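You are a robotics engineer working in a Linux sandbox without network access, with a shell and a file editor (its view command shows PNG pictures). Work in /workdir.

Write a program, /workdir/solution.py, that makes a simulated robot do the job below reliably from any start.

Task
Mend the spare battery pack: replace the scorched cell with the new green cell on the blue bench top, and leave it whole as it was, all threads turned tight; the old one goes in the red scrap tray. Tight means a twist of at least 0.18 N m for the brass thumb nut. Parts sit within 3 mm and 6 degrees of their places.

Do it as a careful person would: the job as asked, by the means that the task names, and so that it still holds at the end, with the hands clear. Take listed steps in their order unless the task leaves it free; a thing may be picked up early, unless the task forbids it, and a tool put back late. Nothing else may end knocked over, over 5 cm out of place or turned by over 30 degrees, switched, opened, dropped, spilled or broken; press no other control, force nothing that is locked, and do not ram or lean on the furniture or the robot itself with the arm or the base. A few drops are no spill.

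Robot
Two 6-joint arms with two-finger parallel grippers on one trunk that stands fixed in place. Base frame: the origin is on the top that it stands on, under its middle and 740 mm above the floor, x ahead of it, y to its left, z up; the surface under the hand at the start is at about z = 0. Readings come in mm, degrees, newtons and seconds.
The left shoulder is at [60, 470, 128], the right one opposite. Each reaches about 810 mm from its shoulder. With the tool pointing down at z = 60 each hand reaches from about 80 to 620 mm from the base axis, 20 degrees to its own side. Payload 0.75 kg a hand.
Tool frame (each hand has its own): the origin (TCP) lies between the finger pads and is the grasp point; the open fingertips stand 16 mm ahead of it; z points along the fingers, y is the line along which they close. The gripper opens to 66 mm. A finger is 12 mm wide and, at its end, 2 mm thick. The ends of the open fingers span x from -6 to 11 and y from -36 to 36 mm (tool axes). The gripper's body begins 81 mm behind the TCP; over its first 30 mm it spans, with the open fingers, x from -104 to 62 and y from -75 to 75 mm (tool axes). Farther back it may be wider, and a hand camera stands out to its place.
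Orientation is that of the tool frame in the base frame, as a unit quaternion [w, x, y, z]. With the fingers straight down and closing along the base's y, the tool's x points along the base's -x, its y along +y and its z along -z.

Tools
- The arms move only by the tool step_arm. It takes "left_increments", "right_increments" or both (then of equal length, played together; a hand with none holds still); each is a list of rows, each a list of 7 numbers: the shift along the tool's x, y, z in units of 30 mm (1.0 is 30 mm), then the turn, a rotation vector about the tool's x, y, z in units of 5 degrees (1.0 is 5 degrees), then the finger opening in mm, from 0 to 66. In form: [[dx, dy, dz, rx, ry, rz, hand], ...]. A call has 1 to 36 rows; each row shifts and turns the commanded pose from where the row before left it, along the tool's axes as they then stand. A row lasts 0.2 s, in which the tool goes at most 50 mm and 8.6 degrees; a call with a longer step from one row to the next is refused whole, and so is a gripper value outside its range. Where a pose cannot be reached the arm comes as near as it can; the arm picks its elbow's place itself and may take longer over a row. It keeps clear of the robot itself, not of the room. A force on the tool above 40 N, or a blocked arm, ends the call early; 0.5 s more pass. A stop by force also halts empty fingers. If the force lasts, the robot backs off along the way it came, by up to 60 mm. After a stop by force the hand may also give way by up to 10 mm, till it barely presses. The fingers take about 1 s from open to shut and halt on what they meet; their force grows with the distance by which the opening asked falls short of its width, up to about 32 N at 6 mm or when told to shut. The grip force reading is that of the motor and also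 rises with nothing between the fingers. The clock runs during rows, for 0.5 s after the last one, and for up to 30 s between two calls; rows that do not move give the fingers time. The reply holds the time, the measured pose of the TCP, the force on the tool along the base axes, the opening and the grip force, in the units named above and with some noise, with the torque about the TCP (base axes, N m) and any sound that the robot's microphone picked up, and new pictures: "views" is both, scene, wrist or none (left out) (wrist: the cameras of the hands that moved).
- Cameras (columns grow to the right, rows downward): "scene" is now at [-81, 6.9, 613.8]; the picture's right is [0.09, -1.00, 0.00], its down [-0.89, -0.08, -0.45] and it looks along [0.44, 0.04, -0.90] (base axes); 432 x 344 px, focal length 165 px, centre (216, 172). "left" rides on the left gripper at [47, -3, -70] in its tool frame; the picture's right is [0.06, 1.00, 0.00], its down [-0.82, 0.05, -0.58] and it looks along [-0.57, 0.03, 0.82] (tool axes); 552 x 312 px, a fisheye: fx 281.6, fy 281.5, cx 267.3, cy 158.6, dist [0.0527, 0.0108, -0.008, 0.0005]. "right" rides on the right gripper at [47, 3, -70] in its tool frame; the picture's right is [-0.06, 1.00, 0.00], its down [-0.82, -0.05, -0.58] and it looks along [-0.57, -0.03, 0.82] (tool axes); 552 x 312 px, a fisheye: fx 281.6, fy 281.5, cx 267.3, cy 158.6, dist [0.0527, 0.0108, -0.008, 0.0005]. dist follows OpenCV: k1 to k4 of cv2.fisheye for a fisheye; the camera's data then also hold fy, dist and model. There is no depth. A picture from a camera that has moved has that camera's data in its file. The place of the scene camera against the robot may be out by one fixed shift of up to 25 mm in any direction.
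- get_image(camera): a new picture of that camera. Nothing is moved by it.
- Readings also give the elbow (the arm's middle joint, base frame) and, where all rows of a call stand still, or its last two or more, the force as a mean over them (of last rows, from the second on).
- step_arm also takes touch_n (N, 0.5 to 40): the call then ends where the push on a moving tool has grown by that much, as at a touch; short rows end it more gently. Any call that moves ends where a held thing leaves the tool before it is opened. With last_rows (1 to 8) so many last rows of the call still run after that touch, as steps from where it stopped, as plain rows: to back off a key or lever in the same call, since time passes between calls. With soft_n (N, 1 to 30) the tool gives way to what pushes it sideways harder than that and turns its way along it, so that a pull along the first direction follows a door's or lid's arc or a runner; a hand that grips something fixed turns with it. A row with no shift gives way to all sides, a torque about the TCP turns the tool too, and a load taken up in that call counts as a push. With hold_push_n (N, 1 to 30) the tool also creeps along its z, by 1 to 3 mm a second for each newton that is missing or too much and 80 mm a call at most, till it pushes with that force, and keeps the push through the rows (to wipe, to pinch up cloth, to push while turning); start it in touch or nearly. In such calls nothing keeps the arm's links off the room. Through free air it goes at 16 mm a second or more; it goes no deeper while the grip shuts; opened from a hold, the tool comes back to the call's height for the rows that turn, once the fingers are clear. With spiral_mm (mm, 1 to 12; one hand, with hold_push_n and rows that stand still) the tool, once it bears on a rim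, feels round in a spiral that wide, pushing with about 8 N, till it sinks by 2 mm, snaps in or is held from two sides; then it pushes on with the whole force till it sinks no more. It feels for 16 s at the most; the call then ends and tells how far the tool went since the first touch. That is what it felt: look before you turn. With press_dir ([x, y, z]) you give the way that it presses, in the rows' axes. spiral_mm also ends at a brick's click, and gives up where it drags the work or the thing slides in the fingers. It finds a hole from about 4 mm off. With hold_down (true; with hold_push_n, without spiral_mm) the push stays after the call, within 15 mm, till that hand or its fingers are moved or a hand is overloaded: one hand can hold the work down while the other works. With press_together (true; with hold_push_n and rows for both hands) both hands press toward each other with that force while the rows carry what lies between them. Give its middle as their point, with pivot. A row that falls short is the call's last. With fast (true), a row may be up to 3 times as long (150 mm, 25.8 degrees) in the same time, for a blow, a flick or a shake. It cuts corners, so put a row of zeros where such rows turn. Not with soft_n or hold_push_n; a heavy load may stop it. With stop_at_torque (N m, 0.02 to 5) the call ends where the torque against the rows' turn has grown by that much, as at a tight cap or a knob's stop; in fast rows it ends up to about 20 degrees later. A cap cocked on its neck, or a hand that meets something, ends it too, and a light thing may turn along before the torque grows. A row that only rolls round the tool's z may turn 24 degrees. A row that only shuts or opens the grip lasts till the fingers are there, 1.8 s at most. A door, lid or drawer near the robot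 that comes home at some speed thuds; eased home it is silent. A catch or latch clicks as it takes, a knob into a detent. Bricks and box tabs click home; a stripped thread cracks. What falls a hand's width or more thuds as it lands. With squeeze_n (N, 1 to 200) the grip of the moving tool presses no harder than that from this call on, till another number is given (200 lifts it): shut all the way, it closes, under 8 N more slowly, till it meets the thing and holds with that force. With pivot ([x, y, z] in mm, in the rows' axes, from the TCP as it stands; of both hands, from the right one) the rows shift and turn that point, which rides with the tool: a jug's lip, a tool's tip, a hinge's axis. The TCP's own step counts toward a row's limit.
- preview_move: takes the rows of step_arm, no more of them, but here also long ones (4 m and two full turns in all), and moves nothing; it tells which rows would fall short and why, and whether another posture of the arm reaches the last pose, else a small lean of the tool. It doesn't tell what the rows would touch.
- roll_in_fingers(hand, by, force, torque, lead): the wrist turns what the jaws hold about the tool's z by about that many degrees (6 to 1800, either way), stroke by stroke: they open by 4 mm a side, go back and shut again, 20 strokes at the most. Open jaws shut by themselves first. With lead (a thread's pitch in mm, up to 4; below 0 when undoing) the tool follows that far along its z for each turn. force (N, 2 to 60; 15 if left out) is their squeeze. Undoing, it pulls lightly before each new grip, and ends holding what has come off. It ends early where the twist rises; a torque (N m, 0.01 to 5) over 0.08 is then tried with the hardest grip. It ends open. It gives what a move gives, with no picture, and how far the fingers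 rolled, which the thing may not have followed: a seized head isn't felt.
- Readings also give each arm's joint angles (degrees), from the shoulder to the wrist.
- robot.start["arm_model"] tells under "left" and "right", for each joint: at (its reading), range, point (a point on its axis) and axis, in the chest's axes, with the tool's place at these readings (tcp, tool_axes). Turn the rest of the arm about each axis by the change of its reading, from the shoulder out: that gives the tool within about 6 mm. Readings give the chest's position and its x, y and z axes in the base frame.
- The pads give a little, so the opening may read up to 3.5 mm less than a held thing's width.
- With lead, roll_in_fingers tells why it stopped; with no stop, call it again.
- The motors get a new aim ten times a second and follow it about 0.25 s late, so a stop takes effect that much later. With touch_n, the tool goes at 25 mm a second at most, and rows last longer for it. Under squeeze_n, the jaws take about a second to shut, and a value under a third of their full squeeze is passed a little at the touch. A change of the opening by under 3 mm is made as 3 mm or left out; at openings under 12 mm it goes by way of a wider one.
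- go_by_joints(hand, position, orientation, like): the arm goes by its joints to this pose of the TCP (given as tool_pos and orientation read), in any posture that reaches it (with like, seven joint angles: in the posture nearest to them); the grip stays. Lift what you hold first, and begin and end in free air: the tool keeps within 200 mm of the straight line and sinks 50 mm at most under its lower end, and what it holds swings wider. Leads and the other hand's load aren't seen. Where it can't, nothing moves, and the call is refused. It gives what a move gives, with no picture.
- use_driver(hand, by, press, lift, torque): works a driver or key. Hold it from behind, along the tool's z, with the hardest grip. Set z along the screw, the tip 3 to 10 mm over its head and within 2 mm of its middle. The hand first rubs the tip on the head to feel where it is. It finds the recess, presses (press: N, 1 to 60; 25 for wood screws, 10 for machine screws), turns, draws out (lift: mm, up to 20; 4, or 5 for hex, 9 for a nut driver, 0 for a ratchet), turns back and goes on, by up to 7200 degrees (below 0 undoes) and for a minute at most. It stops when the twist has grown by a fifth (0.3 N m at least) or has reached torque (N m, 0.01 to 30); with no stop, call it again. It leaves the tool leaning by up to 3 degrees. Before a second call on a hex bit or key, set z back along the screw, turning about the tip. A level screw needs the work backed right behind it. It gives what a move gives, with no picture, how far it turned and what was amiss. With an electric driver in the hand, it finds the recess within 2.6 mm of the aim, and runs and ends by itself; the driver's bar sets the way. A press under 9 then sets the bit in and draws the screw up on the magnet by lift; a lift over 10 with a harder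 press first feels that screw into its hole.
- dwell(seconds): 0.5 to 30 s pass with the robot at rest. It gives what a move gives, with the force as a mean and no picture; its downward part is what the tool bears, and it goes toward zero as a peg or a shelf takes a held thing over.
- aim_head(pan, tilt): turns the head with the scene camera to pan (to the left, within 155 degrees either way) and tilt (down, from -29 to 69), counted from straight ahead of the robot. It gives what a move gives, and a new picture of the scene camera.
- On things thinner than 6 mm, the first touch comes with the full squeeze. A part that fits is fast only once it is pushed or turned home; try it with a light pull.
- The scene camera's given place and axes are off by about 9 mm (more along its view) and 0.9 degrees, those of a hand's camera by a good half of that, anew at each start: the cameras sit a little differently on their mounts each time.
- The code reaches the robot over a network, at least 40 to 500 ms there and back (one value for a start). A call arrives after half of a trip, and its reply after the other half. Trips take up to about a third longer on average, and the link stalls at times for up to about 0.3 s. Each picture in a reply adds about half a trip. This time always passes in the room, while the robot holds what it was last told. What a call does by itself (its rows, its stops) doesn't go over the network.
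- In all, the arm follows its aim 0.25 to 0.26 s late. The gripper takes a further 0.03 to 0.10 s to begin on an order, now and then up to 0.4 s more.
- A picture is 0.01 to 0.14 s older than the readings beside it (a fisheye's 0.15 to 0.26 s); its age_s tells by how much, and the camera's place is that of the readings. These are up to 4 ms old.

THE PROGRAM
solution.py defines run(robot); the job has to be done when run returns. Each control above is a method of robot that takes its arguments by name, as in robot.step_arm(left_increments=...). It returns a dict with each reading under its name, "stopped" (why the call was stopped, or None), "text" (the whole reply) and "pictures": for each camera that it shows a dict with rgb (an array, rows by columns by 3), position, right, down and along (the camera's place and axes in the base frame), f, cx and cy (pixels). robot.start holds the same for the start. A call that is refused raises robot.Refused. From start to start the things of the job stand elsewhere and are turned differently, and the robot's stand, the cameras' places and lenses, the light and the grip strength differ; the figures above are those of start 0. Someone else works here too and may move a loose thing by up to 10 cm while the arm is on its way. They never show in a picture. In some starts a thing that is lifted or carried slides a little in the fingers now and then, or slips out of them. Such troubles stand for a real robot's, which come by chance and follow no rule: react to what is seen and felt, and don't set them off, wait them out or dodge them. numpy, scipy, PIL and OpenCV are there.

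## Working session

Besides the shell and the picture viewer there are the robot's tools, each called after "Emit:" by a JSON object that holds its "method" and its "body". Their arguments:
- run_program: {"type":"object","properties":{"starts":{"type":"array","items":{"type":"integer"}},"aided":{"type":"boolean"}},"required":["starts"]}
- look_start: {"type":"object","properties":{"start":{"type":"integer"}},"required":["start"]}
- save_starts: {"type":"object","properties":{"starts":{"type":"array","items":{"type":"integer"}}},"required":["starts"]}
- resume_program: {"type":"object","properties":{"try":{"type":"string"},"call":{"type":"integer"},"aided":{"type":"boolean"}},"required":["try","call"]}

Start 0 reads:
time_s: 0.0
left_tool_pos: [292.9, 198.5, 292.1]
left_orientation: [-0.004, 0.001, 1.0, 0.005]
left_ft_force: [-0.4, 0.2, 0.5]
left_torque: [0.02, 0.01, 0.03]
left_gripper_width: 65.9
left_grasp_force: 0.1
left_joint angles: [49.4, 1.6, 0.0, 75.8, 0.0, 103.4, 49.2]
left_elbow: [104.0, 418.0, 426.0]
right_tool_pos: [283.0, -57.8, 264.2]
right_orientation: [-0.004, -0.002, 1.0, -0.007]
right_ft_force: [0.3, -0.4, -0.6]
right_torque: [-0.01, -0.04, 0.0]
right_gripper_width: 65.9
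right_grasp_force: 0.0
right_joint angles: [61.6, 26.6, 0.0, 45.1, 0.1, 109.3, 61.3]
right_elbow: [149.0, -305.1, 370.0]
chest position: [-0.0, 0.2, 127.9]
chest axes: [[1.0, -0.0004, 0.0], [0.0004, 1.0, 0.0], [0.0, 0.0, 1.0]]
head pan, tilt: [5.0, 63.6]
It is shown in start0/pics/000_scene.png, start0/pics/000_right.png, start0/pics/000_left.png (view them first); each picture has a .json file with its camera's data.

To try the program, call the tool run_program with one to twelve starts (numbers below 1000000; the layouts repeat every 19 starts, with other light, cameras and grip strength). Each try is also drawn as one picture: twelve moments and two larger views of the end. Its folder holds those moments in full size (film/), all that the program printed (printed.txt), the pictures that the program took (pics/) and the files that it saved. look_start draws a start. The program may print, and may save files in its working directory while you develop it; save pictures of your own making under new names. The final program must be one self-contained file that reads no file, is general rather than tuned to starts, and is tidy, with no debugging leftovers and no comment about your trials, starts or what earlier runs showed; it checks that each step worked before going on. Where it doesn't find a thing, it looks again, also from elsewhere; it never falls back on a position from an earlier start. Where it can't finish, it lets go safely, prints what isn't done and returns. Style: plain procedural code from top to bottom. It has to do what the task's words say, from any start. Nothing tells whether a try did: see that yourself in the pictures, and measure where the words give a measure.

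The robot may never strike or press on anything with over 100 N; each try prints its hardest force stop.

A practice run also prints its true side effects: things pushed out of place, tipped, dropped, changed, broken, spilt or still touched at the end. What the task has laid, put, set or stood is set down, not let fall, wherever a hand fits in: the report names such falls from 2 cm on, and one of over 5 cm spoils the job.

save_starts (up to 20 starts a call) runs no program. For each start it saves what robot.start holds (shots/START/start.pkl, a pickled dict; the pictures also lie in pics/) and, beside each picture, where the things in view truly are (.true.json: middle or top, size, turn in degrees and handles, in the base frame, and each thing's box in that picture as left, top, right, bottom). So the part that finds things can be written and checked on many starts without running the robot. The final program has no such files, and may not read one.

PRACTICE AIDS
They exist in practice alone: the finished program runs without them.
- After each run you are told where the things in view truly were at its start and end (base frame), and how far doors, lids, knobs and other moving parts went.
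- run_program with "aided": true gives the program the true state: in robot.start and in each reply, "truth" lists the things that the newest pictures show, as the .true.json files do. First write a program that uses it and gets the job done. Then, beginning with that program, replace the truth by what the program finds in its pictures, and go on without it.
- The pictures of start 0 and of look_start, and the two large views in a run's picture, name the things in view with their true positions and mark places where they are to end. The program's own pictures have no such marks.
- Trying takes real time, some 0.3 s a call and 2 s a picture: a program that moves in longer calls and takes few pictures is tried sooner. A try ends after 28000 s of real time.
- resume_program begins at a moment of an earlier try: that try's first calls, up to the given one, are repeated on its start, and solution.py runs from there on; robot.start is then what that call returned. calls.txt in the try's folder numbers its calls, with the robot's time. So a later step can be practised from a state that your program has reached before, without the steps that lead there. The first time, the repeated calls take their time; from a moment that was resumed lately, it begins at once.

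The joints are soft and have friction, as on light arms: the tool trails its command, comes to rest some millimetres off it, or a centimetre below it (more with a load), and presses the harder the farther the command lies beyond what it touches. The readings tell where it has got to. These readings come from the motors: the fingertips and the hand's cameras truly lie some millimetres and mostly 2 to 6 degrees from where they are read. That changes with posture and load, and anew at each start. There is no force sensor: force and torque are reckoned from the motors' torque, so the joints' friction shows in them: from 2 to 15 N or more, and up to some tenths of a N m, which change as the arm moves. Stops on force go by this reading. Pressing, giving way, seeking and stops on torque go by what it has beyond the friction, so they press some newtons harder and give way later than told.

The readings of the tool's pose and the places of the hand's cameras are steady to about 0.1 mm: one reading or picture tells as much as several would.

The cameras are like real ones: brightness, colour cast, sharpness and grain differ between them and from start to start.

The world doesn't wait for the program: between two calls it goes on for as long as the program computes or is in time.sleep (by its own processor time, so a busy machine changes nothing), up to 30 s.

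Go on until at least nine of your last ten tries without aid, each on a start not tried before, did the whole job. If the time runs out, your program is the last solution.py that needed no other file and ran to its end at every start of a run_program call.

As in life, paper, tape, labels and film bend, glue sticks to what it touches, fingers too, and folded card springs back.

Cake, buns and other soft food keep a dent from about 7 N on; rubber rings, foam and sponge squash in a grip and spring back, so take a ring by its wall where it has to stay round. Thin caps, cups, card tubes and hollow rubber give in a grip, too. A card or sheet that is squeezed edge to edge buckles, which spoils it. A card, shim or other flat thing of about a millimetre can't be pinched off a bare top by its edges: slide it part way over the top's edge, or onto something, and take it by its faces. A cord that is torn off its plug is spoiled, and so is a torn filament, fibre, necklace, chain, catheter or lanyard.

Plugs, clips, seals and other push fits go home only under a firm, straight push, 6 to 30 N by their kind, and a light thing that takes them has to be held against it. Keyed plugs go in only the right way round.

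```bash
cd /workdir; ls -laR . | head -50; cat start0/pics/*.json; nproc; python3 -c "import cv2, scipy, numpy; print(cv2.__version__, scipy.__version__, numpy.__version__)"; pip list 2>/dev/null
```

```text
.:
total 16
drwxr-xr-x  4 agent agent 4096 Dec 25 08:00 .
drwxr-xr-x 22 root  root  4096 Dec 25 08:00 ..
drwxr-xr-x  2 agent agent 4096 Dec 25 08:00 pics
drwxr-xr-x  3 agent agent 4096 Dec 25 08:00 start0

./pics:
total 8
drwxr-xr-x 2 agent agent 4096 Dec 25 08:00 .
drwxr-xr-x 4 agent agent 4096 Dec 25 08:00 ..

./start0:
total 12
drwxr-xr-x 3 agent agent 4096 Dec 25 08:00 .
drwxr-xr-x 4 agent agent 4096 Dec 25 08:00 ..
drwxr-xr-x 2 agent agent 4096 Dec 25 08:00 pics

./start0/pics:
total 724
drwxr-xr-x 2 agent agent   4096 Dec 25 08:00 .
drwxr-xr-x 3 agent agent   4096 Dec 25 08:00 ..
-rw-r--r-- 1 agent agent    270 Jan  1  1970 000_left.json
-rw-r--r-- 1 agent agent 237762 Jan  1  1970 000_left.png
-rw-r--r-- 1 agent agent    270 Jan  1  1970 000_right.json
-rw-r--r-- 1 agent agent 259450 Jan  1  1970 000_right.png
-rw-r--r-- 1 agent agent    192 Jan  1  1970 000_scene.json
-rw-r--r-- 1 agent agent 215290 Jan  1  1970 000_scene.png
{"position": [246.2, 195.5, 362.8], "right": [-0.0575, 0.9983, 0.0119], "down": [0.8214, 0.0406, 0.5689], "along": [0.5674, 0.0425, -0.8224], "f": 281.6, "cx": 267.3, "cy": 158.6, "fy": 281.5, "dist": [0.0527, 0.0108, -0.008, 0.0005], "model": "fisheye", "age_s": 0.249}{"position": [236.4, -54.0, 334.6], "right": [0.0553, 0.9984, -0.0147], "down": [0.8213, -0.0371, 0.5693], "along": [0.5678, -0.0435, -0.822], "f": 281.6, "cx": 267.3, "cy": 158.6, "fy": 281.5, "dist": [0.0527, 0.0108, -0.008, 0.0005], "model": "fisheye", "age_s": 0.17}{"position": [-81.0, 6.9, 613.8], "right": [0.0871, -0.9962, 0.0], "down": [-0.8919, -0.078, -0.4454], "along":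 [0.4437, 0.0388, -0.8953], "f": 164.9, "cx": 216.0, "cy": 172.0, "age_s": 0.052}2
4.12.0 1.16.1 2.3.5
```

View /workdir/start0/pics/000_scene.png

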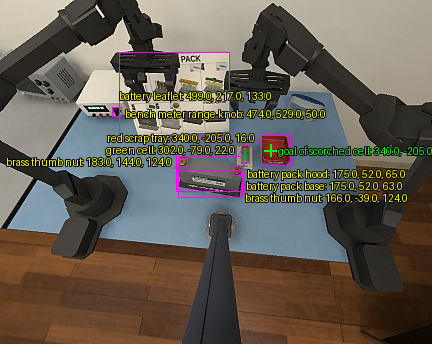

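View /workdir/start0/pics/000_right.png

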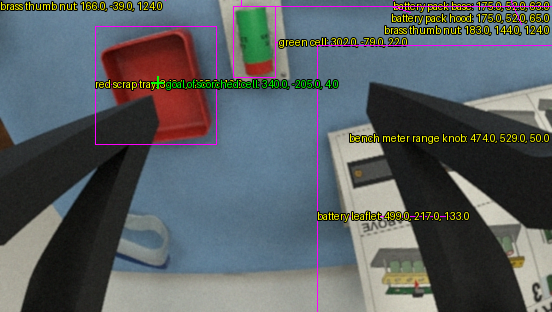

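View /workdir/start0/pics/000_left.png

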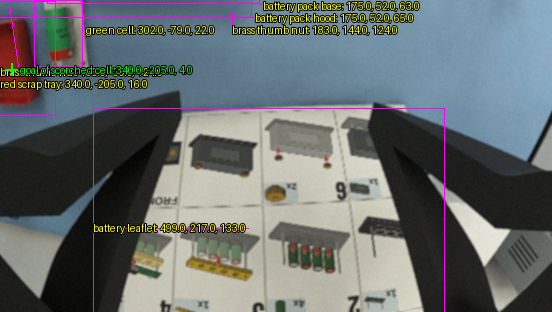

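Emit:
{"method": "save_starts", "body": {"starts": [0,1,2,3,4,5,6,7,8,9,10,11,12,13,14,15,16,17,18]}}

```text
shots/0: start.pkl, pics/000_scene.true.json, pics/000_right.true.json, pics/000_left.true.json
shots/1: start.pkl, pics/000_scene.true.json, pics/000_right.true.json, pics/000_left.true.json
shots/2: start.pkl, pics/000_scene.true.json, pics/000_right.true.json, pics/000_left.true.json
shots/3: start.pkl, pics/000_scene.true.json, pics/000_right.true.json, pics/000_left.true.json
shots/4: start.pkl, pics/000_scene.true.json, pics/000_right.true.json, pics/000_left.true.json
shots/5: start.pkl, pics/000_scene.true.json, pics/000_right.true.json, pics/000_left.true.json
shots/6: start.pkl, pics/000_scene.true.json, pics/000_right.true.json, pics/000_left.true.json
shots/7: start.pkl, pics/000_scene.true.json, pics/000_right.true.json, pics/000_left.true.json
shots/8: start.pkl, pics/000_scene.true.json, pics/000_right.true.json, pics/000_left.true.json
shots/9: start.pkl, pics/000_scene.true.json, pics/000_right.true.json, pics/000_left.true.json
shots/10: start.pkl, pics/000_scene.true.json, pics/000_right.true.json, pics/000_left.true.json
shots/11: start.pkl, pics/000_scene.true.json, pics/000_right.true.json, pics/000_left.true.json
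shots/12: start.pkl, pics/000_scene.true.json, pics/000_right.true.json, pics/000_left.true.json
shots/13: start.pkl, pics/000_scene.true.json, pics/000_right.true.json, pics/000_left.true.json
shots/14: start.pkl, pics/000_scene.true.json, pics/000_right.true.json, pics/000_left.true.json
shots/15: start.pkl, pics/000_scene.true.json, pics/000_right.true.json, pics/000_left.true.json
shots/16: start.pkl, pics/000_scene.true.json, pics/000_right.true.json, pics/000_left.true.json
shots/17: start.pkl, pics/000_scene.true.json, pics/000_right.true.json, pics/000_left.true.json
shots/18: start.pkl, pics/000_scene.true.json, pics/000_right.true.json, pics/000_left.true.json
```

Emit:
{"method": "look_start", "body": {"start": 1}}

```text
time_s: 0.0
left_tool_pos: [300.3, 354.2, 353.4]
left_orientation: [-0.005, 0.0, 1.0, 0.004]
left_ft_force: [-0.8, -0.5, -0.3]
left_torque: [-0.03, -0.02, -0.01]
left_gripper_width: 66.1
left_grasp_force: 0.1
left_joint angles: [25.9, -12.3, 0.0, 78.8, -0.2, 114.2, 25.7]
left_elbow: [54.9, 472.0, 434.0]
right_tool_pos: [300.7, -469.5, 325.3]
right_orientation: [-0.005, -0.001, 1.0, 0.0]
right_ft_force: [-0.5, 0.4, -0.1]
right_torque: [-0.02, 0.02, 0.01]
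right_gripper_width: 66.1
right_grasp_force: 0.0
right_joint angles: [0.1, -19.1, 0.0, 90.8, 0.0, 108.9, -0.1]
right_elbow: [17.9, -470.0, 430.9]
chest position: [0.1, 0.1, 127.8]
chest axes: [[1.0, 0.0, 0.0], [0.0, 1.0, 0.0], [0.0, 0.0, 1.0]]
pictures: runs/002_start1/pics/000_scene.png, runs/002_start1/pics/000_right.png, runs/002_start1/pics/000_left.png
```

```bash
cd /workdir; cat shots/0/pics/000_scene.true.json; echo; python3 -c "
import pickle
d=pickle.load(open('shots/0/start.pkl','rb'))
for k,v in d.items():
    if k=='pictures':
        for c,p in v.items(): print(c,{a:(b if a!='rgb' else b.shape) for a,b in p.items()})
    else: print(k,':',v)
"
```

```text
{"time_s": 0.0, "things": [{"name": "battery pack base", "centre": [175.0, 52.0, 63.0], "size": [240.0, 92.0, 126.0], "yaw": -95.0, "tilt": 0, "foot_top_z": [0.0, 126.0], "box": [178, 170, 242, 197]}, {"name": "green cell", "centre": [302.0, -79.0, 22.0], "size": [32.0, 32.0, 70.0], "yaw": -90.0, "tilt": 90, "foot_top_z": [5.0, 39.0], "box": [241, 145, 249, 163]}, {"name": "battery pack hood", "centre": [175.0, 52.0, 65.0], "size": [221.0, 55.0, 102.0], "yaw": -95.0, "tilt": 0, "foot_top_z": [14.0, 116.0], "box": [176, 156, 243, 191]}, {"name": "brass thumb nut", "centre": [183.0, 144.0, 124.0], "size": [26.0, 26.0, 16.0], "yaw": -95.0, "tilt": 0, "foot_top_z": [116.0, 132.0], "box": [178, 158, 187, 166]}, {"name": "brass thumb nut", "centre": [166.0, -39.0, 124.0], "size": [26.0, 26.0, 16.0], "yaw": -95.0, "tilt": 0, "foot_top_z": [116.0, 132.0], "box": [233, 166, 241, 175]}, {"name": "scrap", "top": [340.0, -205.0, 4.0], "size": [104.0, 124.0], "yaw": -90.0}, {"name": "battery leaflet", "centre": [499.0, 217.0, 133.0], "size": [420.0, 193.0, 265.0], "yaw": -82.0, "tilt": 0, "foot_top_z": [0.0, 265.0],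 "box": [119, 52, 229, 136]}, {"name": "red scrap tray", "centre": [340.0, -205.0, 16.0], "size": [110.0, 130.0, 32.0], "yaw": -90.0, "tilt": 0, "foot_top_z": [0.0, 32.0], "box": [261, 135, 290, 165]}, {"name": "bench meter range knob", "centre": [474.0, 529.0, 50.0], "handles": [[475.0, 529.0, 50.0]], "moves": "turns", "axis": [1.0, 0.09, 0.0], "pivot": [485.0, 530.0, 50.0], "now": 0.0, "shut_open": [0.0, 180.0], "box": [112, 107, 121, 116]}]}
stopped : None
text : time_s: 0.0
left_tool_pos: [292.9, 198.5, 292.1]
left_orientation: [-0.004, 0.001, 1.0, 0.005]
left_ft_force: [-0.4, 0.2, 0.5]
left_torque: [0.02, 0.01, 0.03]
left_gripper_width: 65.9
left_grasp_force: 0.1
left_joint angles: [49.4, 1.6, 0.0, 75.8, 0.0, 103.4, 49.2]
left_elbow: [104.0, 418.0, 426.0]
right_tool_pos: [283.0, -57.8, 264.2]
right_orientation: [-0.004, -0.002, 1.0, -0.007]
right_ft_force: [0.3, -0.4, -0.6]
right_torque: [-0.01, -0.04, 0.0]
right_gripper_width: 65.9
right_grasp_force: 0.0
right_joint angles: [61.6, 26.6, 0.0, 45.1, 0.1, 109.3, 61.3]
right_elbow: [149.0, -305.1, 370.0]
chest position: [-0.0, 0.2, 127.9]
chest axes: [[1.0, -0.0004, 0.0], [0.0004, 1.0, 0.0], [0.0, 0.0, 1.0]]
head pan, tilt: [5.0, 63.6]
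time_s : 0.0
left_tool_pos : [292.9, 198.5, 292.1]
left_orientation : [-0.004, 0.001, 1.0, 0.005]
left_ft_force : [-0.4, 0.2, 0.5]
left_torque : [0.02, 0.01, 0.03]
left_gripper_width : 65.9
left_grasp_force : 0.1
left_joint angles : [49.4, 1.6, 0.0, 75.8, 0.0, 103.4, 49.2]
left_elbow : [104.0, 418.0, 426.0]
right_tool_pos : [283.0, -57.8, 264.2]
right_orientation : [-0.004, -0.002, 1.0, -0.007]
right_ft_force : [0.3, -0.4, -0.6]
right_torque : [-0.01, -0.04, 0.0]
right_gripper_width : 65.9
right_grasp_force : 0.0
right_joint angles : [61.6, 26.6, 0.0, 45.1, 0.1, 109.3, 61.3]
right_elbow : [149.0, -305.1, 370.0]
chest position : [-0.0, 0.2, 127.9]
chest axes : [[1.0, -0.0004, 0.0], [0.0004, 1.0, 0.0], [0.0, 0.0, 1.0]]
head pan, tilt : [5.0, 63.6]
scene {'position': array([-81. ,   6.9, 613.8]), 'right': array([ 0.0871, -0.9962,  0.    ]), 'down': array([-0.8919, -0.078 , -0.4454]), 'along': array([ 0.4437,  0.0388, -0.8953]), 'f': 164.9, 'cx': 216.0, 'cy': 172.0, 'age_s': 0.052, 'rgb': (344, 432, 3)}
right {'position': array([236.4, -54. , 334.6]), 'right': array([ 0.0553,  0.9984, -0.0147]), 'down': array([ 0.8213, -0.0371,  0.5693]), 'along': array([ 0.5678, -0.0435, -0.822 ]), 'f': 281.6, 'cx': 267.3, 'cy': 158.6, 'fy': 281.5, 'dist': array([ 0.0527,  0.0108, -0.008 ,  0.0005]), 'model': 'fisheye', 'age_s': 0.17, 'rgb': (312, 552, 3)}
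left {'position': array([246.2, 195.5, 362.8]), 'right': array([-0.0575,  0.9983,  0.0119]), 'down': array([0.8214, 0.0406, 0.5689]), 'along': array([ 0.5674,  0.0425, -0.8224]), 'f': 281.6, 'cx': 267.3, 'cy': 158.6, 'fy': 281.5, 'dist': array([ 0.0527,  0.0108, -0.008 ,  0.0005]), 'model': 'fisheye', 'age_s': 0.249, 'rgb': (312, 552, 3)}
arm_model : {'left': {'at': [49.38, 1.59, 0.0, 75.8, -0.02, 103.44, 49.2], 'range': [[-175.0, 175.0], [-104.0, 70.0], [0.0, 0.0], [2.0, 178.0], [-175.0, 175.0], [-105.0, 126.0], [-175.0, 175.0]], 'point': [[60.0, 470.0, -48.0], [60.0, 470.0, 0.0], [60.0, 470.0, 0.0], [104.2, 418.5, 298.3], [231.3, 270.3, 341.9], [294.8, 196.3, 363.8], [293.8, 197.5, 259.0]], 'axis': [[0.0, 0.0, -1.0], [0.759, 0.6511, 0.0], [0.0, 0.0, 0.0], [0.759, 0.6511, 0.0], [-0.6354, 0.7407, -0.2183], [0.759, 0.6511, 0.0003], [0.0093, -0.0112, 0.9999]], 'slides': [False, False, False, False, False, False, False], 'tcp': [293.0, 198.5, 164.0], 'tool_axes': [[-1.0, 0.0022, 0.0085], [0.0023, 0.9999, 0.0112], [-0.0085, 0.0112, -0.9999]]}, 'right': {'at': [61.57, 26.58, 0.0, 45.08, 0.06, 109.31, 61.33], 'range': [[-175.0, 175.0], [-104.0, 70.0], [0.0, 0.0], [2.0, 178.0], [-175.0, 175.0], [-105.0, 126.0], [-175.0, 175.0]], 'point': [[60.0, -470.0, -48.0], [60.0, -470.0, 0.0], [60.0, -470.0, 0.0], [149.3, -305.1, 241.7], [239.6, -138.2, 304.6], [284.8, -54.7, 336.0], [283.9, -56.2, 231.3]], 'axis': [[0.0, 0.0, 1.0], [-0.8794, 0.4761, 0.0], [0.0, 0.0, 0.0], [-0.8794, 0.4761, 0.0], [0.4519, 0.8348, 0.3146], [-0.8796, 0.4758, 0.001], [-0.009, -0.0144, -0.9999]], 'slides': [False, False, False, False, False, False, False], 'tcp': [283.1, -57.6, 136.3], 'tool_axes': [[-1.0, -0.0038, 0.0082], [-0.0039, 0.9999, -0.0144], [-0.0082, -0.0144, -0.9999]]}}
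```

```bash
cd /workdir; mkdir -p dev; python3 -c "
import cv2, numpy as np
ims=[cv2.imread(f'shots/{i}/pics/000_scene.png') for i in range(19)]
print([i.shape for i in ims])
ims=[cv2.resize(i[30:260,60:380],None,fx=1.5,fy=1.5,interpolation=cv2.INTER_CUBIC) for i in ims]
ims.append(np.zeros_like(ims[0]))
cv2.imwrite('dev/all.png',np.vstack([np.hstack(ims[r*4:r*4+4]) for r in range(5)]))
"
```

```text
[(344, 432, 3), (344, 432, 3), (344, 432, 3), (344, 432, 3), (344, 432, 3), (344, 432, 3), (344, 432, 3), (344, 432, 3), (344, 432, 3), (344, 432, 3), (344, 432, 3), (344, 432, 3), (344, 432, 3), (344, 432, 3), (344, 432, 3), (344, 432, 3), (344, 432, 3), (344, 432, 3), (344, 432, 3)]
```

View /workdir/dev/all.png

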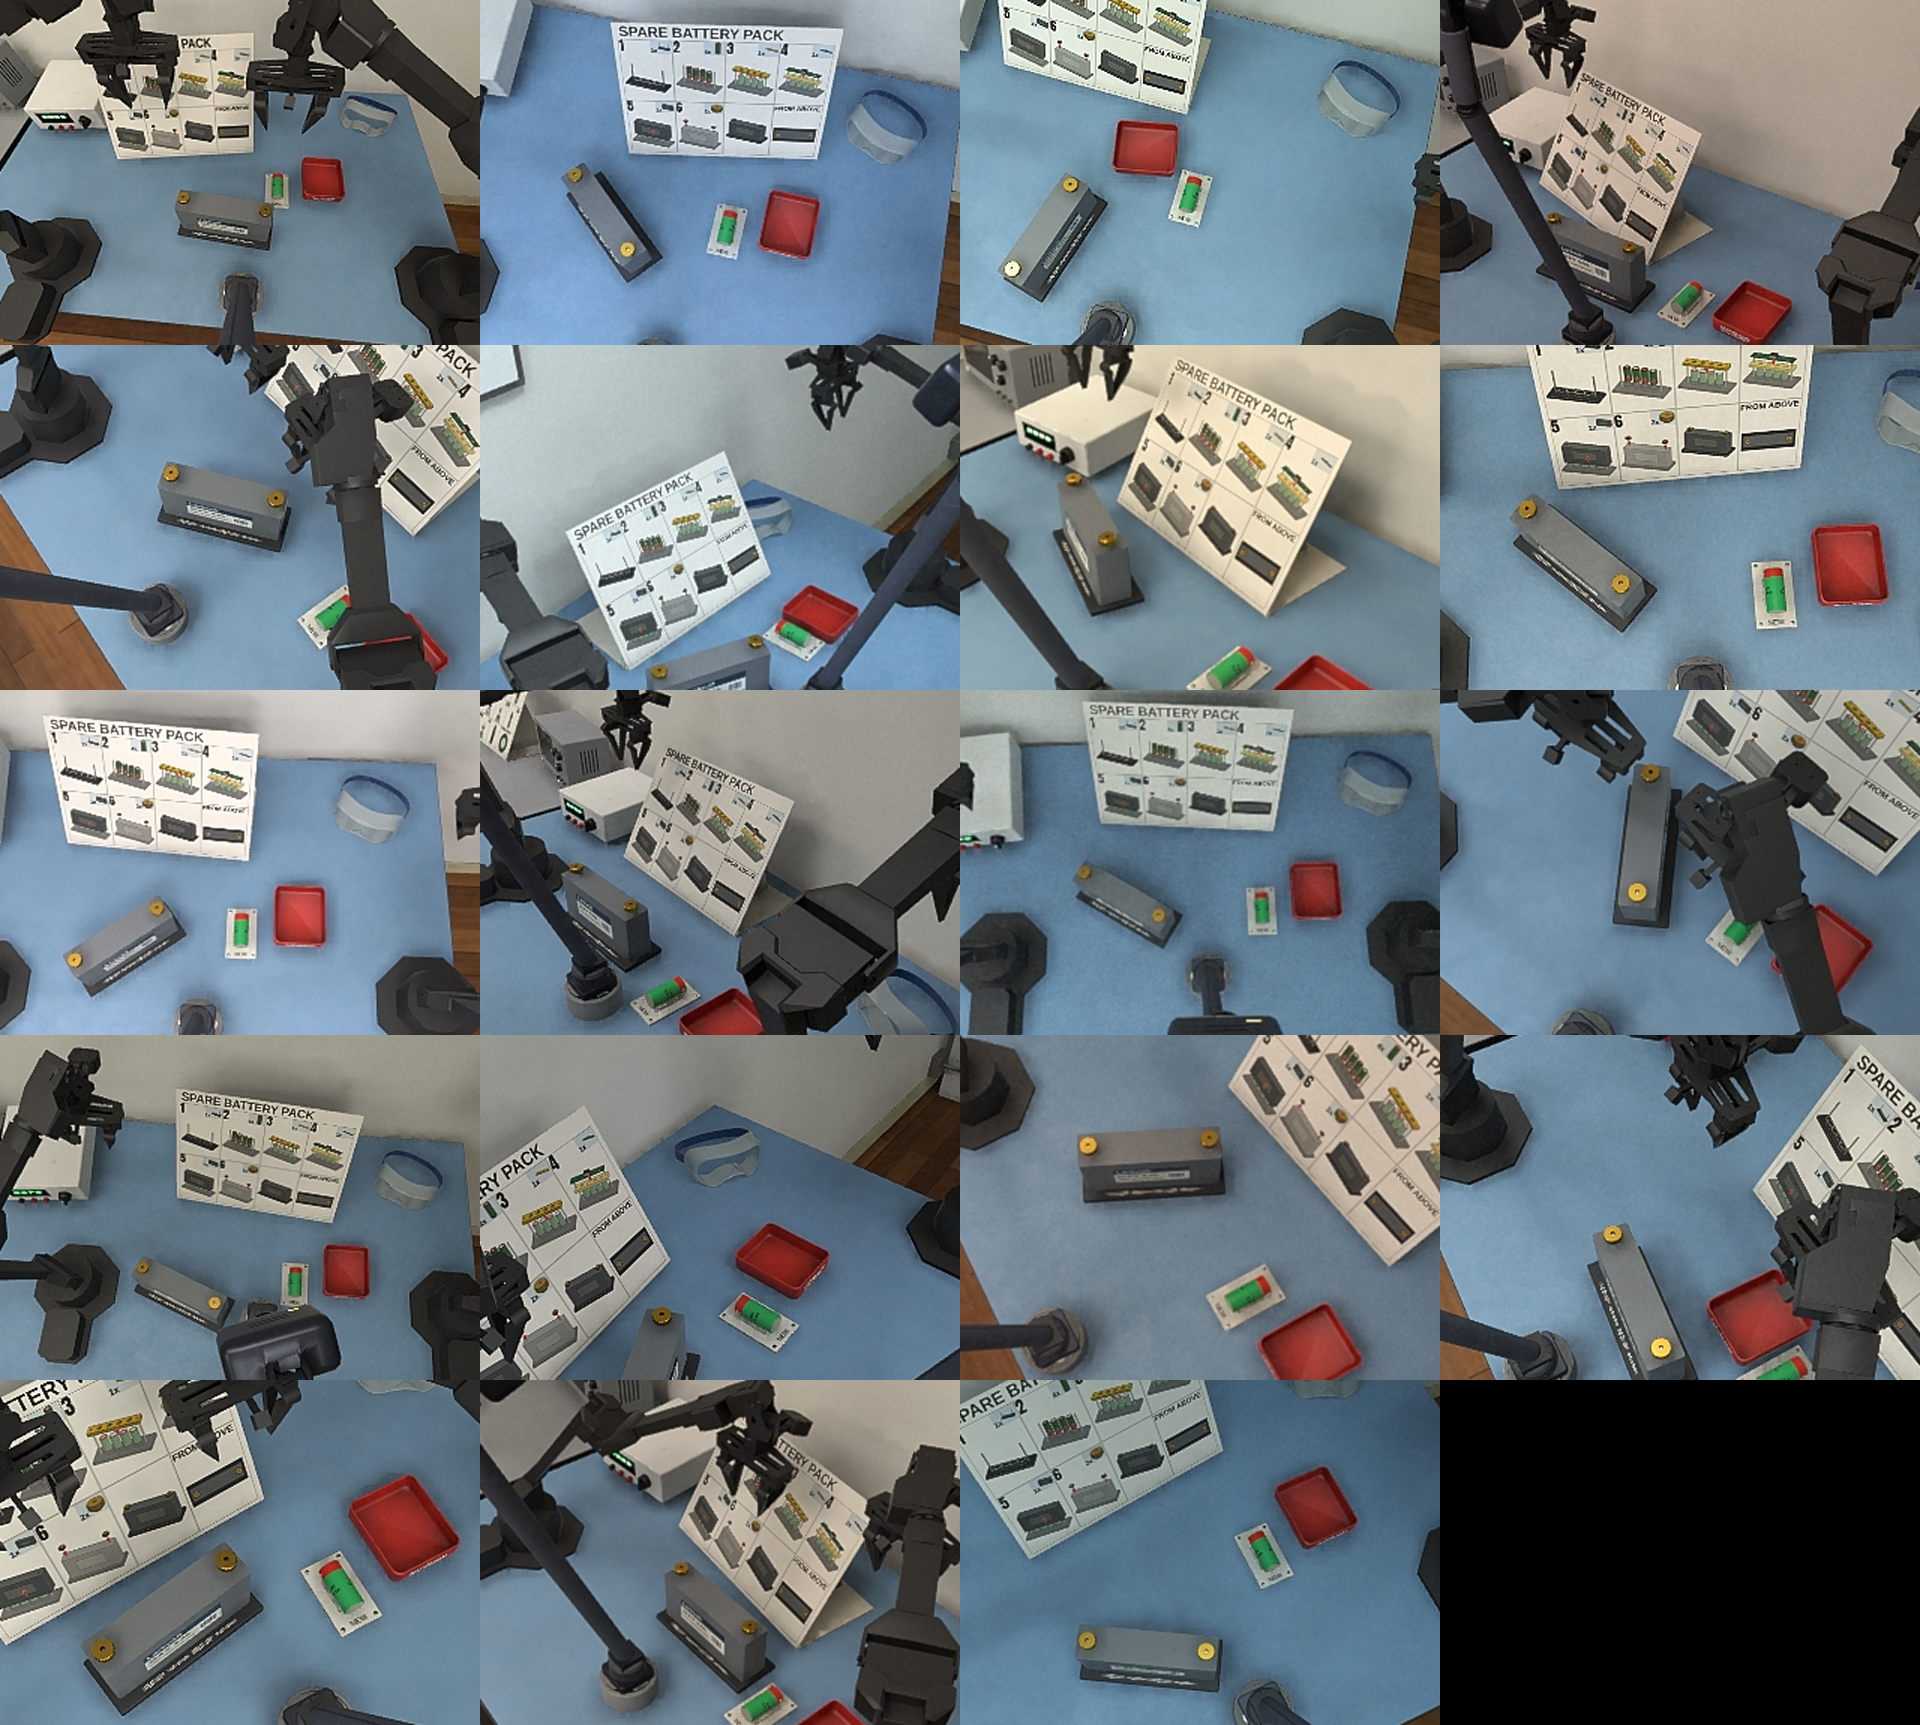

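```bash
cd /workdir; python3 -c "
import pickle, json, numpy as np
np.set_printoptions(suppress=True,precision=2)
for i in range(19):
    d=pickle.load(open(f'shots/{i}/start.pkl','rb'))
    th={}
    for c in ['scene','left','right']:
        for t in json.load(open(f'shots/{i}/pics/000_{c}.true.json'))['things']:
            k=t['name']+('%s'%t['centre'] if 'nut' in t['name'] else '')
            th[k]=t
    s=d['pictures']['scene']
    print('---',i,'cam',s['position'],s['along'],s['f'],d.get('head pan, tilt'),'L',d['left_tool_pos'],'R',d['right_tool_pos'], 'sh',d['arm_model']['left']['point'][1],d['arm_model']['right']['point'][1],d['chest position'])
    print('    ', ' | '.join(f\"{k[:14]} {t.get('centre',t.get('top'))} {t.get('size') if k in ('battery pack base','battery pack hood','green cell') else ''} y{t.get('yaw')}\" for k,t in th.items() if k not in('scrap',)))
"
```

```text
--- 0 cam [-81.    6.9 613.8] [ 0.44  0.04 -0.9 ] 164.9 [5.0, 63.6] L [292.9, 198.5, 292.1] R [283.0, -57.8, 264.2] sh [60.0, 470.0, 0.0] [60.0, -470.0, 0.0] [-0.0, 0.2, 127.9]
     battery pack b [175.0, 52.0, 63.0] [240.0, 92.0, 126.0] y-95.0 | green cell [302.0, -79.0, 22.0] [32.0, 32.0, 70.0] y-90.0 | battery pack h [175.0, 52.0, 65.0] [221.0, 55.0, 102.0] y-95.0 | brass thumb nu [183.0, 144.0, 124.0]  y-95.0 | brass thumb nu [166.0, -39.0, 124.0]  y-95.0 | battery leafle [499.0, 217.0, 133.0]  y-82.0 | red scrap tray [340.0, -205.0, 16.0]  y-90.0 | bench meter ra [474.0, 529.0, 50.0]  yNone
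--- 1 cam [  61.8 -125.4 1038. ] [ 0.23  0.06 -0.97] 329.2 None L [300.3, 354.2, 353.4] R [300.7, -469.5, 325.3] sh [60.0, 470.0, 0.0] [60.0, -470.0, 0.0] [0.1, 0.1, 127.8]
     battery pack b [254.0, 160.0, 63.0] [240.0, 92.0, 126.0] y-130.0 | green cell [302.0, -79.0, 22.0] [32.0, 32.0, 70.0] y-90.0 | battery pack h [254.0, 160.0, 65.0] [221.0, 55.0, 102.0] y-130.0 | brass thumb nu [313.0, 231.0, 124.0]  y-130.0 | brass thumb nu [195.0, 90.0, 124.0]  y-130.0 | bench meter ra [474.0, 529.0, 50.0]  yNone | red scrap tray [340.0, -205.0, 16.0]  y-90.0 | safety goggles [610.0, -370.0, 37.0]  y-115.0
--- 2 cam [  -5.5 -149.5 1114.6] [ 0.26  0.07 -0.96] 376.8 None L [279.8, 375.0, 303.4] R [301.1, -469.7, 325.4] sh [60.0, 470.0, 0.0] [60.0, -470.0, 0.0] [0.1, -0.0, 127.9]
     battery pack b [140.0, 156.0, 63.0] [240.0, 92.0, 126.0] y-15.0 | green cell [302.0, -79.0, 22.0] [32.0, 32.0, 70.0] y-90.0 | battery pack h [140.0, 156.0, 65.0] [221.0, 55.0, 102.0] y-15.0 | brass thumb nu [51.0, 181.0, 124.0]  y-15.0 | brass thumb nu [228.0, 132.0, 124.0]  y-15.0 | bench meter ra [474.0, 529.0, 50.0]  yNone | battery leafle [578.0, 187.0, 133.0]  y-91.0 | safety goggles [610.0, -370.0, 37.0]  y-115.0
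--- 3 cam [-629.  -672.6  972.2] [ 0.66  0.47 -0.59] 472.6 None L [384.8, 390.7, 296.8] R [300.8, -469.6, 324.7] sh [60.0, 470.0, 0.0] [60.0, -470.0, 0.0] [0.1, 0.1, 128.1]
     battery pack b [155.0, 118.0, 63.0] [240.0, 92.0, 126.0] y-86.0 | green cell [202.0, -79.0, 22.0] [32.0, 32.0, 70.0] y-90.0 | battery pack h [155.0, 118.0, 65.0] [221.0, 55.0, 102.0] y-86.0 | brass thumb nu [149.0, 209.0, 124.0]  y-86.0 | brass thumb nu [161.0, 26.0, 124.0]  y-86.0 | battery leafle [394.0, 236.0, 133.0]  y-104.0 | bench meter ra [374.0, 529.0, 50.0]  yNone | bench meter [495.0, 600.0, 45.0]  y-85.0 | safety goggles [510.0, -370.0, 37.0]  y-115.0 | red scrap tray [240.0, -205.0, 16.0]  y-90.0
--- 4 cam [   7.5 -265.3  971. ] [ 0.2   0.26 -0.94] 370.1 None L [307.7, 174.2, 265.7] R [286.9, -36.5, 264.5] sh [60.0, 470.0, 0.0] [60.0, -470.0, 0.0] [-0.1, -0.0, 128.1]
     battery pack b [207.0, 92.0, 63.0] [240.0, 92.0, 126.0] y-51.0 | green cell [252.0, -179.0, 22.0] [32.0, 32.0, 70.0] y-90.0 | battery pack h [207.0, 93.0, 65.0] [221.0, 55.0, 102.0] y-51.0 | brass thumb nu [149.0, 164.0, 124.0]  y-51.0 | brass thumb nu [264.0, 21.0, 124.0]  y-51.0 | battery leafle [546.0, 68.0, 133.0]  y-85.0 | bench meter ra [424.0, 429.0, 50.0]  yNone | red scrap tray [290.0, -305.0, 16.0]  y-90.0
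--- 5 cam [-385.5  760.9 1019.4] [ 0.5  -0.6  -0.62] 472.6 None L [411.9, 382.3, 265.2] R [300.5, -469.4, 324.9] sh [60.0, 470.0, 0.0] [60.0, -470.0, 0.0] [-0.1, 0.1, 128.1]
     battery pack b [178.0, 106.0, 63.0] [240.0, 92.0, 126.0] y-117.0 | green cell [152.0, -129.0, 22.0] [32.0, 32.0, 70.0] y-90.0 | battery pack h [178.0, 106.0, 65.0] [221.0, 55.0, 102.0] y-117.0 | brass thumb nu [220.0, 188.0, 124.0]  y-117.0 | brass thumb nu [136.0, 24.0, 124.0]  y-117.0 | bench meter ra [324.0, 479.0, 50.0]  yNone | bench meter [445.0, 550.0, 45.0]  y-85.0 | safety goggles [460.0, -420.0, 37.0]  y-115.0 | red scrap tray [144.0, -219.0, 16.0]  y89.0
--- 6 cam [-306.7 -509.4  768.1] [ 0.55  0.55 -0.62] 461.8 None L [346.0, 361.1, 266.1] R [300.4, -469.8, 324.8] sh [60.0, 470.0, 0.0] [60.0, -470.0, 0.0] [0.1, 0.1, 128.1]
     battery pack b [226.0, 257.0, 63.0] [240.0, 92.0, 126.0] y-112.0 | green cell [202.0, -79.0, 22.0] [32.0, 32.0, 70.0] y-90.0 | battery pack h [226.0, 257.0, 65.0] [221.0, 55.0, 102.0] y-112.0 | brass thumb nu [260.0, 342.0, 124.0]  y-112.0 | brass thumb nu [192.0, 171.0, 124.0]  y-112.0 | bench meter ra [374.0, 529.0, 50.0]  yNone | battery leafle [454.0, 165.0, 133.0]  y-96.0 | bench meter [495.0, 600.0, 45.0]  y-85.0 | safety goggles [510.0, -370.0, 37.0]  y-115.0 | red scrap tray [240.0, -205.0, 16.0]  y-90.0
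--- 7 cam [ -63.    61.2 1047.8] [ 0.25 -0.01 -0.97] 429.5 None L [267.4, 374.5, 326.8] R [300.7, -470.1, 325.1] sh [60.0, 470.0, 0.0] [60.0, -470.0, 0.0] [0.0, -0.0, 128.0]
     battery pack b [211.0, 180.0, 63.0] [240.0, 92.0, 126.0] y-132.0 | green cell [152.0, -129.0, 22.0] [32.0, 32.0, 70.0] y-90.0 | battery pack h [211.0, 180.0, 65.0] [221.0, 55.0, 102.0] y-132.0 | brass thumb nu [272.0, 249.0, 124.0]  y-132.0 | brass thumb nu [150.0, 111.0, 124.0]  y-132.0 | bench meter ra [324.0, 479.0, 50.0]  yNone | safety goggles [460.0, -420.0, 37.0]  y-115.0 | bench meter [445.0, 550.0, 45.0]  y-85.0 | red scrap tray [190.0, -255.0, 16.0]  y-90.0
--- 8 cam [ -87.   -91.2 1104.7] [ 0.33  0.01 -0.94] 345.8 None L [398.6, 424.6, 266.1] R [300.3, -470.4, 325.4] sh [60.0, 470.0, 0.0] [60.0, -470.0, 0.0] [-0.1, -0.1, 128.1]
     battery pack b [156.0, 162.0, 63.0] [240.0, 92.0, 126.0] y-53.0 | green cell [202.0, -79.0, 22.0] [32.0, 32.0, 70.0] y-90.0 | battery pack h [156.0, 162.0, 65.0] [221.0, 55.0, 102.0] y-53.0 | brass thumb nu [101.0, 236.0, 124.0]  y-53.0 | brass thumb nu [211.0, 88.0, 124.0]  y-53.0 | bench meter ra [374.0, 529.0, 50.0]  yNone | bench meter [495.0, 600.0, 45.0]  y-85.0 | safety goggles [510.0, -370.0, 37.0]  y-115.0 | battery leafle [482.0, 114.0, 133.0]  y-94.0 | red scrap tray [240.0, -205.0, 16.0]  y-90.0
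--- 9 cam [-275.1 -680.2  728.7] [ 0.5   0.64 -0.59] 367.8 None L [324.7, 381.9, 266.9] R [300.7, -470.5, 325.3] sh [60.0, 470.0, 0.0] [60.0, -470.0, 0.0] [-0.1, 0.0, 127.8]
     battery pack b [111.0, 149.0, 63.0] [240.0, 92.0, 126.0] y-84.0 | green cell [102.0, -79.0, 22.0] [32.0, 32.0, 70.0] y-90.0 | battery pack h [111.0, 149.0, 65.0] [221.0, 55.0, 102.0] y-84.0 | brass thumb nu [102.0, 241.0, 124.0]  y-84.0 | brass thumb nu [121.0, 58.0, 124.0]  y-84.0 | battery leafle [402.0, 197.0, 133.0]  y-87.0 | bench meter ra [274.0, 529.0, 50.0]  yNone | bench meter [395.0, 600.0, 45.0]  y-85.0 | safety goggles [410.0, -370.0, 37.0]  y-115.0 | red scrap tray [140.0, -205.0, 16.0]  y-90.0
--- 10 cam [ -78.1   13.7 1099.6] [ 0.23 -0.01 -0.97] 323.3 None L [305.9, 464.9, 291.8] R [300.6, -470.8, 325.1] sh [60.0, 470.0, 0.0] [60.0, -470.0, 0.0] [0.1, -0.3, 128.0]
     battery pack b [168.0, 178.0, 63.0] [240.0, 92.0, 126.0] y-122.0 | green cell [152.0, -129.0, 22.0] [32.0, 32.0, 70.0] y-90.0 | battery pack h [168.0, 178.0, 65.0] [221.0, 55.0, 102.0] y-122.0 | brass thumb nu [217.0, 256.0, 124.0]  y-122.0 | brass thumb nu [119.0, 100.0, 124.0]  y-122.0 | bench meter ra [324.0, 479.0, 50.0]  yNone | bench meter [445.0, 550.0, 45.0]  y-85.0 | safety goggles [460.0, -420.0, 37.0]  y-115.0 | red scrap tray [190.0, -255.0, 16.0]  y-90.0
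--- 11 cam [132.2 -94.1 927. ] [ 0.15  0.13 -0.98] 388.4 None L [297.2, 191.3, 265.1] R [287.7, -27.1, 264.2] sh [60.0, 470.0, 0.0] [60.0, -470.0, 0.0] [0.0, 0.0, 128.1]
     battery pack b [297.0, 115.0, 63.0] [240.0, 92.0, 126.0] y-146.0 | green cell [302.0, -79.0, 22.0] [32.0, 32.0, 70.0] y-90.0 | battery pack h [297.0, 115.0, 65.0] [221.0, 55.0, 102.0] y-146.0 | brass thumb nu [373.0, 165.0, 124.0]  y-146.0 | brass thumb nu [220.0, 64.0, 124.0]  y-146.0 | red scrap tray [340.0, -205.0, 16.0]  y-90.0 | battery leafle [595.0, 13.0, 133.0]  y-88.0 | bench meter ra [474.0, 529.0, 50.0]  yNone
--- 12 cam [-166.2   34.3 1088.1] [ 0.3   0.02 -0.95] 288.8 None L [273.6, 361.7, 338.0] R [300.3, -470.1, 324.9] sh [60.0, 470.0, 0.0] [60.0, -470.0, 0.0] [0.0, -0.0, 128.0]
     battery pack b [48.0, 194.0, 63.0] [240.0, 92.0, 126.0] y-112.0 | green cell [102.0, -79.0, 22.0] [32.0, 32.0, 70.0] y-90.0 | battery pack h [48.0, 194.0, 65.0] [221.0, 55.0, 102.0] y-112.0 | brass thumb nu [82.0, 280.0, 124.0]  y-112.0 | brass thumb nu [14.0, 109.0, 124.0]  y-112.0 | safety goggles [410.0, -370.0, 37.0]  y-115.0 | bench meter ra [274.0, 529.0, 50.0]  yNone | bench meter [395.0, 600.0, 45.0]  y-85.0 | battery leafle [390.0, 28.0, 133.0]  y-96.0 | red scrap tray [140.0, -205.0, 16.0]  y-90.0
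--- 13 cam [-85.  437.4 789.7] [ 0.45 -0.55 -0.71] 419.1 None L [327.3, 320.9, 266.3] R [300.6, -470.0, 325.0] sh [60.0, 470.0, 0.0] [60.0, -470.0, 0.0] [-0.1, 0.1, 128.0]
     battery pack b [267.0, 160.0, 63.0] [240.0, 92.0, 126.0] y-64.0 | green cell [252.0, -79.0, 22.0] [32.0, 32.0, 70.0] y-90.0 | battery pack h [267.0, 160.0, 65.0] [221.0, 55.0, 102.0] y-64.0 | brass thumb nu [226.0, 242.0, 124.0]  y-64.0 | brass thumb nu [308.0, 77.0, 124.0]  y-64.0 | bench meter ra [424.0, 529.0, 50.0]  yNone | battery leafle [526.0, 123.0, 133.0]  y-85.0 | safety goggles [560.0, -370.0, 37.0]  y-115.0 | red scrap tray [290.0, -205.0, 16.0]  y-90.0 | bench meter [545.0, 600.0, 45.0]  y-85.0
--- 14 cam [ 110.6 -206.7 1023.2] [ 0.13  0.24 -0.96] 427.6 None L [336.0, 351.2, 299.3] R [300.5, -469.5, 324.8] sh [60.0, 470.0, 0.0] [60.0, -470.0, 0.0] [0.1, 0.2, 128.0]
     battery pack b [269.0, 181.0, 63.0] [240.0, 92.0, 126.0] y-25.0 | green cell [302.0, -79.0, 22.0] [32.0, 32.0, 70.0] y-90.0 | battery pack h [269.0, 181.0, 65.0] [221.0, 55.0, 102.0] y-25.0 | brass thumb nu [185.0, 220.0, 124.0]  y-25.0 | brass thumb nu [352.0, 143.0, 124.0]  y-25.0 | red scrap tray [340.0, -205.0, 16.0]  y-90.0 | safety goggles [610.0, -370.0, 37.0]  y-115.0 | battery leafle [592.0, 74.0, 133.0]  y-81.0 | bench meter [595.0, 600.0, 45.0]  y-85.0
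--- 15 cam [  32.8 -329.9  917.7] [ 0.22  0.4  -0.89] 423.7 None L [334.1, 113.2, 264.4] R [310.6, -167.7, 265.7] sh [60.0, 470.0, 0.0] [60.0, -470.0, 0.0] [-0.2, -0.1, 127.9]
     battery pack b [163.0, 1.0, 63.0] [240.0, 92.0, 126.0] y-96.0 | green cell [302.0, -179.0, 22.0] [32.0, 32.0, 70.0] y-90.0 | battery pack h [163.0, 1.0, 65.0] [221.0, 55.0, 102.0] y-96.0 | brass thumb nu [173.0, 93.0, 124.0]  y-96.0 | brass thumb nu [154.0, -90.0, 124.0]  y-96.0 | red scrap tray [323.0, -84.0, 16.0]  y-91.0 | battery leafle [543.0, -86.0, 133.0]  y-88.0 | bench meter ra [474.0, 429.0, 50.0]  yNone
--- 16 cam [-97.7 177.4 921.7] [ 0.33 -0.17 -0.93] 472.6 None L [289.1, 204.1, 290.8] R [286.0, -40.9, 264.4] sh [60.0, 470.0, 0.0] [60.0, -470.0, 0.0] [-0.0, -0.1, 128.0]
     battery pack b [202.0, 102.0, 63.0] [240.0, 92.0, 126.0] y-80.0 | green cell [152.0, -129.0, 22.0] [32.0, 32.0, 70.0] y-90.0 | battery pack h [202.0, 102.0, 65.0] [221.0, 55.0, 102.0] y-80.0 | brass thumb nu [185.0, 193.0, 124.0]  y-80.0 | brass thumb nu [219.0, 12.0, 124.0]  y-80.0 | battery leafle [411.0, 108.0, 133.0]  y-86.0 | red scrap tray [190.0, -255.0, 16.0]  y-90.0 | bench meter ra [324.0, 479.0, 50.0]  yNone | safety goggles [460.0, -420.0, 37.0]  y-115.0
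--- 17 cam [-356.2 -700.1 1035.9] [ 0.41  0.54 -0.73] 472.6 None L [287.1, 30.6, 264.6] R [325.2, -262.1, 289.9] sh [60.0, 470.0, 0.0] [60.0, -470.0, 0.0] [-0.1, -0.1, 128.0]
     battery pack b [182.0, -8.0, 63.0] [240.0, 92.0, 126.0] y-88.0 | green cell [152.0, -179.0, 22.0] [32.0, 32.0, 70.0] y-90.0 | battery pack h [182.0, -8.0, 65.0] [221.0, 55.0, 102.0] y-88.0 | brass thumb nu [178.0, 84.0, 124.0]  y-88.0 | brass thumb nu [185.0, -100.0, 124.0]  y-88.0 | battery leafle [406.0, 85.0, 133.0]  y-95.0 | red scrap tray [190.0, -305.0, 16.0]  y-90.0 | safety goggles [460.0, -470.0, 37.0]  y-115.0 | bench meter ra [324.0, 429.0, 50.0]  yNone
--- 18 cam [ -22.3  157.6 1027.9] [ 0.25 -0.12 -0.96] 394.9 None L [270.5, 386.1, 331.1] R [300.8, -469.4, 324.8] sh [60.0, 470.0, 0.0] [60.0, -470.0, 0.0] [-0.0, 0.1, 128.0]
     battery pack b [160.0, 133.0, 63.0] [240.0, 92.0, 126.0] y-120.0 | green cell [252.0, -129.0, 22.0] [32.0, 32.0, 70.0] y-90.0 | battery pack h [160.0, 133.0, 65.0] [221.0, 55.0, 102.0] y-120.0 | brass thumb nu [206.0, 213.0, 124.0]  y-120.0 | brass thumb nu [113.0, 54.0, 124.0]  y-120.0 | bench meter ra [424.0, 479.0, 50.0]  yNone | safety goggles [560.0, -420.0, 37.0]  y-115.0 | red scrap tray [290.0, -255.0, 16.0]  y-90.0 | bench meter [545.0, 550.0, 45.0]  y-85.0
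```

```bash
cd /workdir; python3 -c "
import cv2, numpy as np
a=cv2.imread('shots/7/pics/000_scene.png'); b=cv2.imread('shots/16/pics/000_scene.png')
cv2.imwrite('dev/a.png',np.vstack([cv2.resize(x,None,fx=3,fy=3,interpolation=cv2.INTER_CUBIC) for x in (a[:200],b[:260])]))
"
```

```text
(no output)
```

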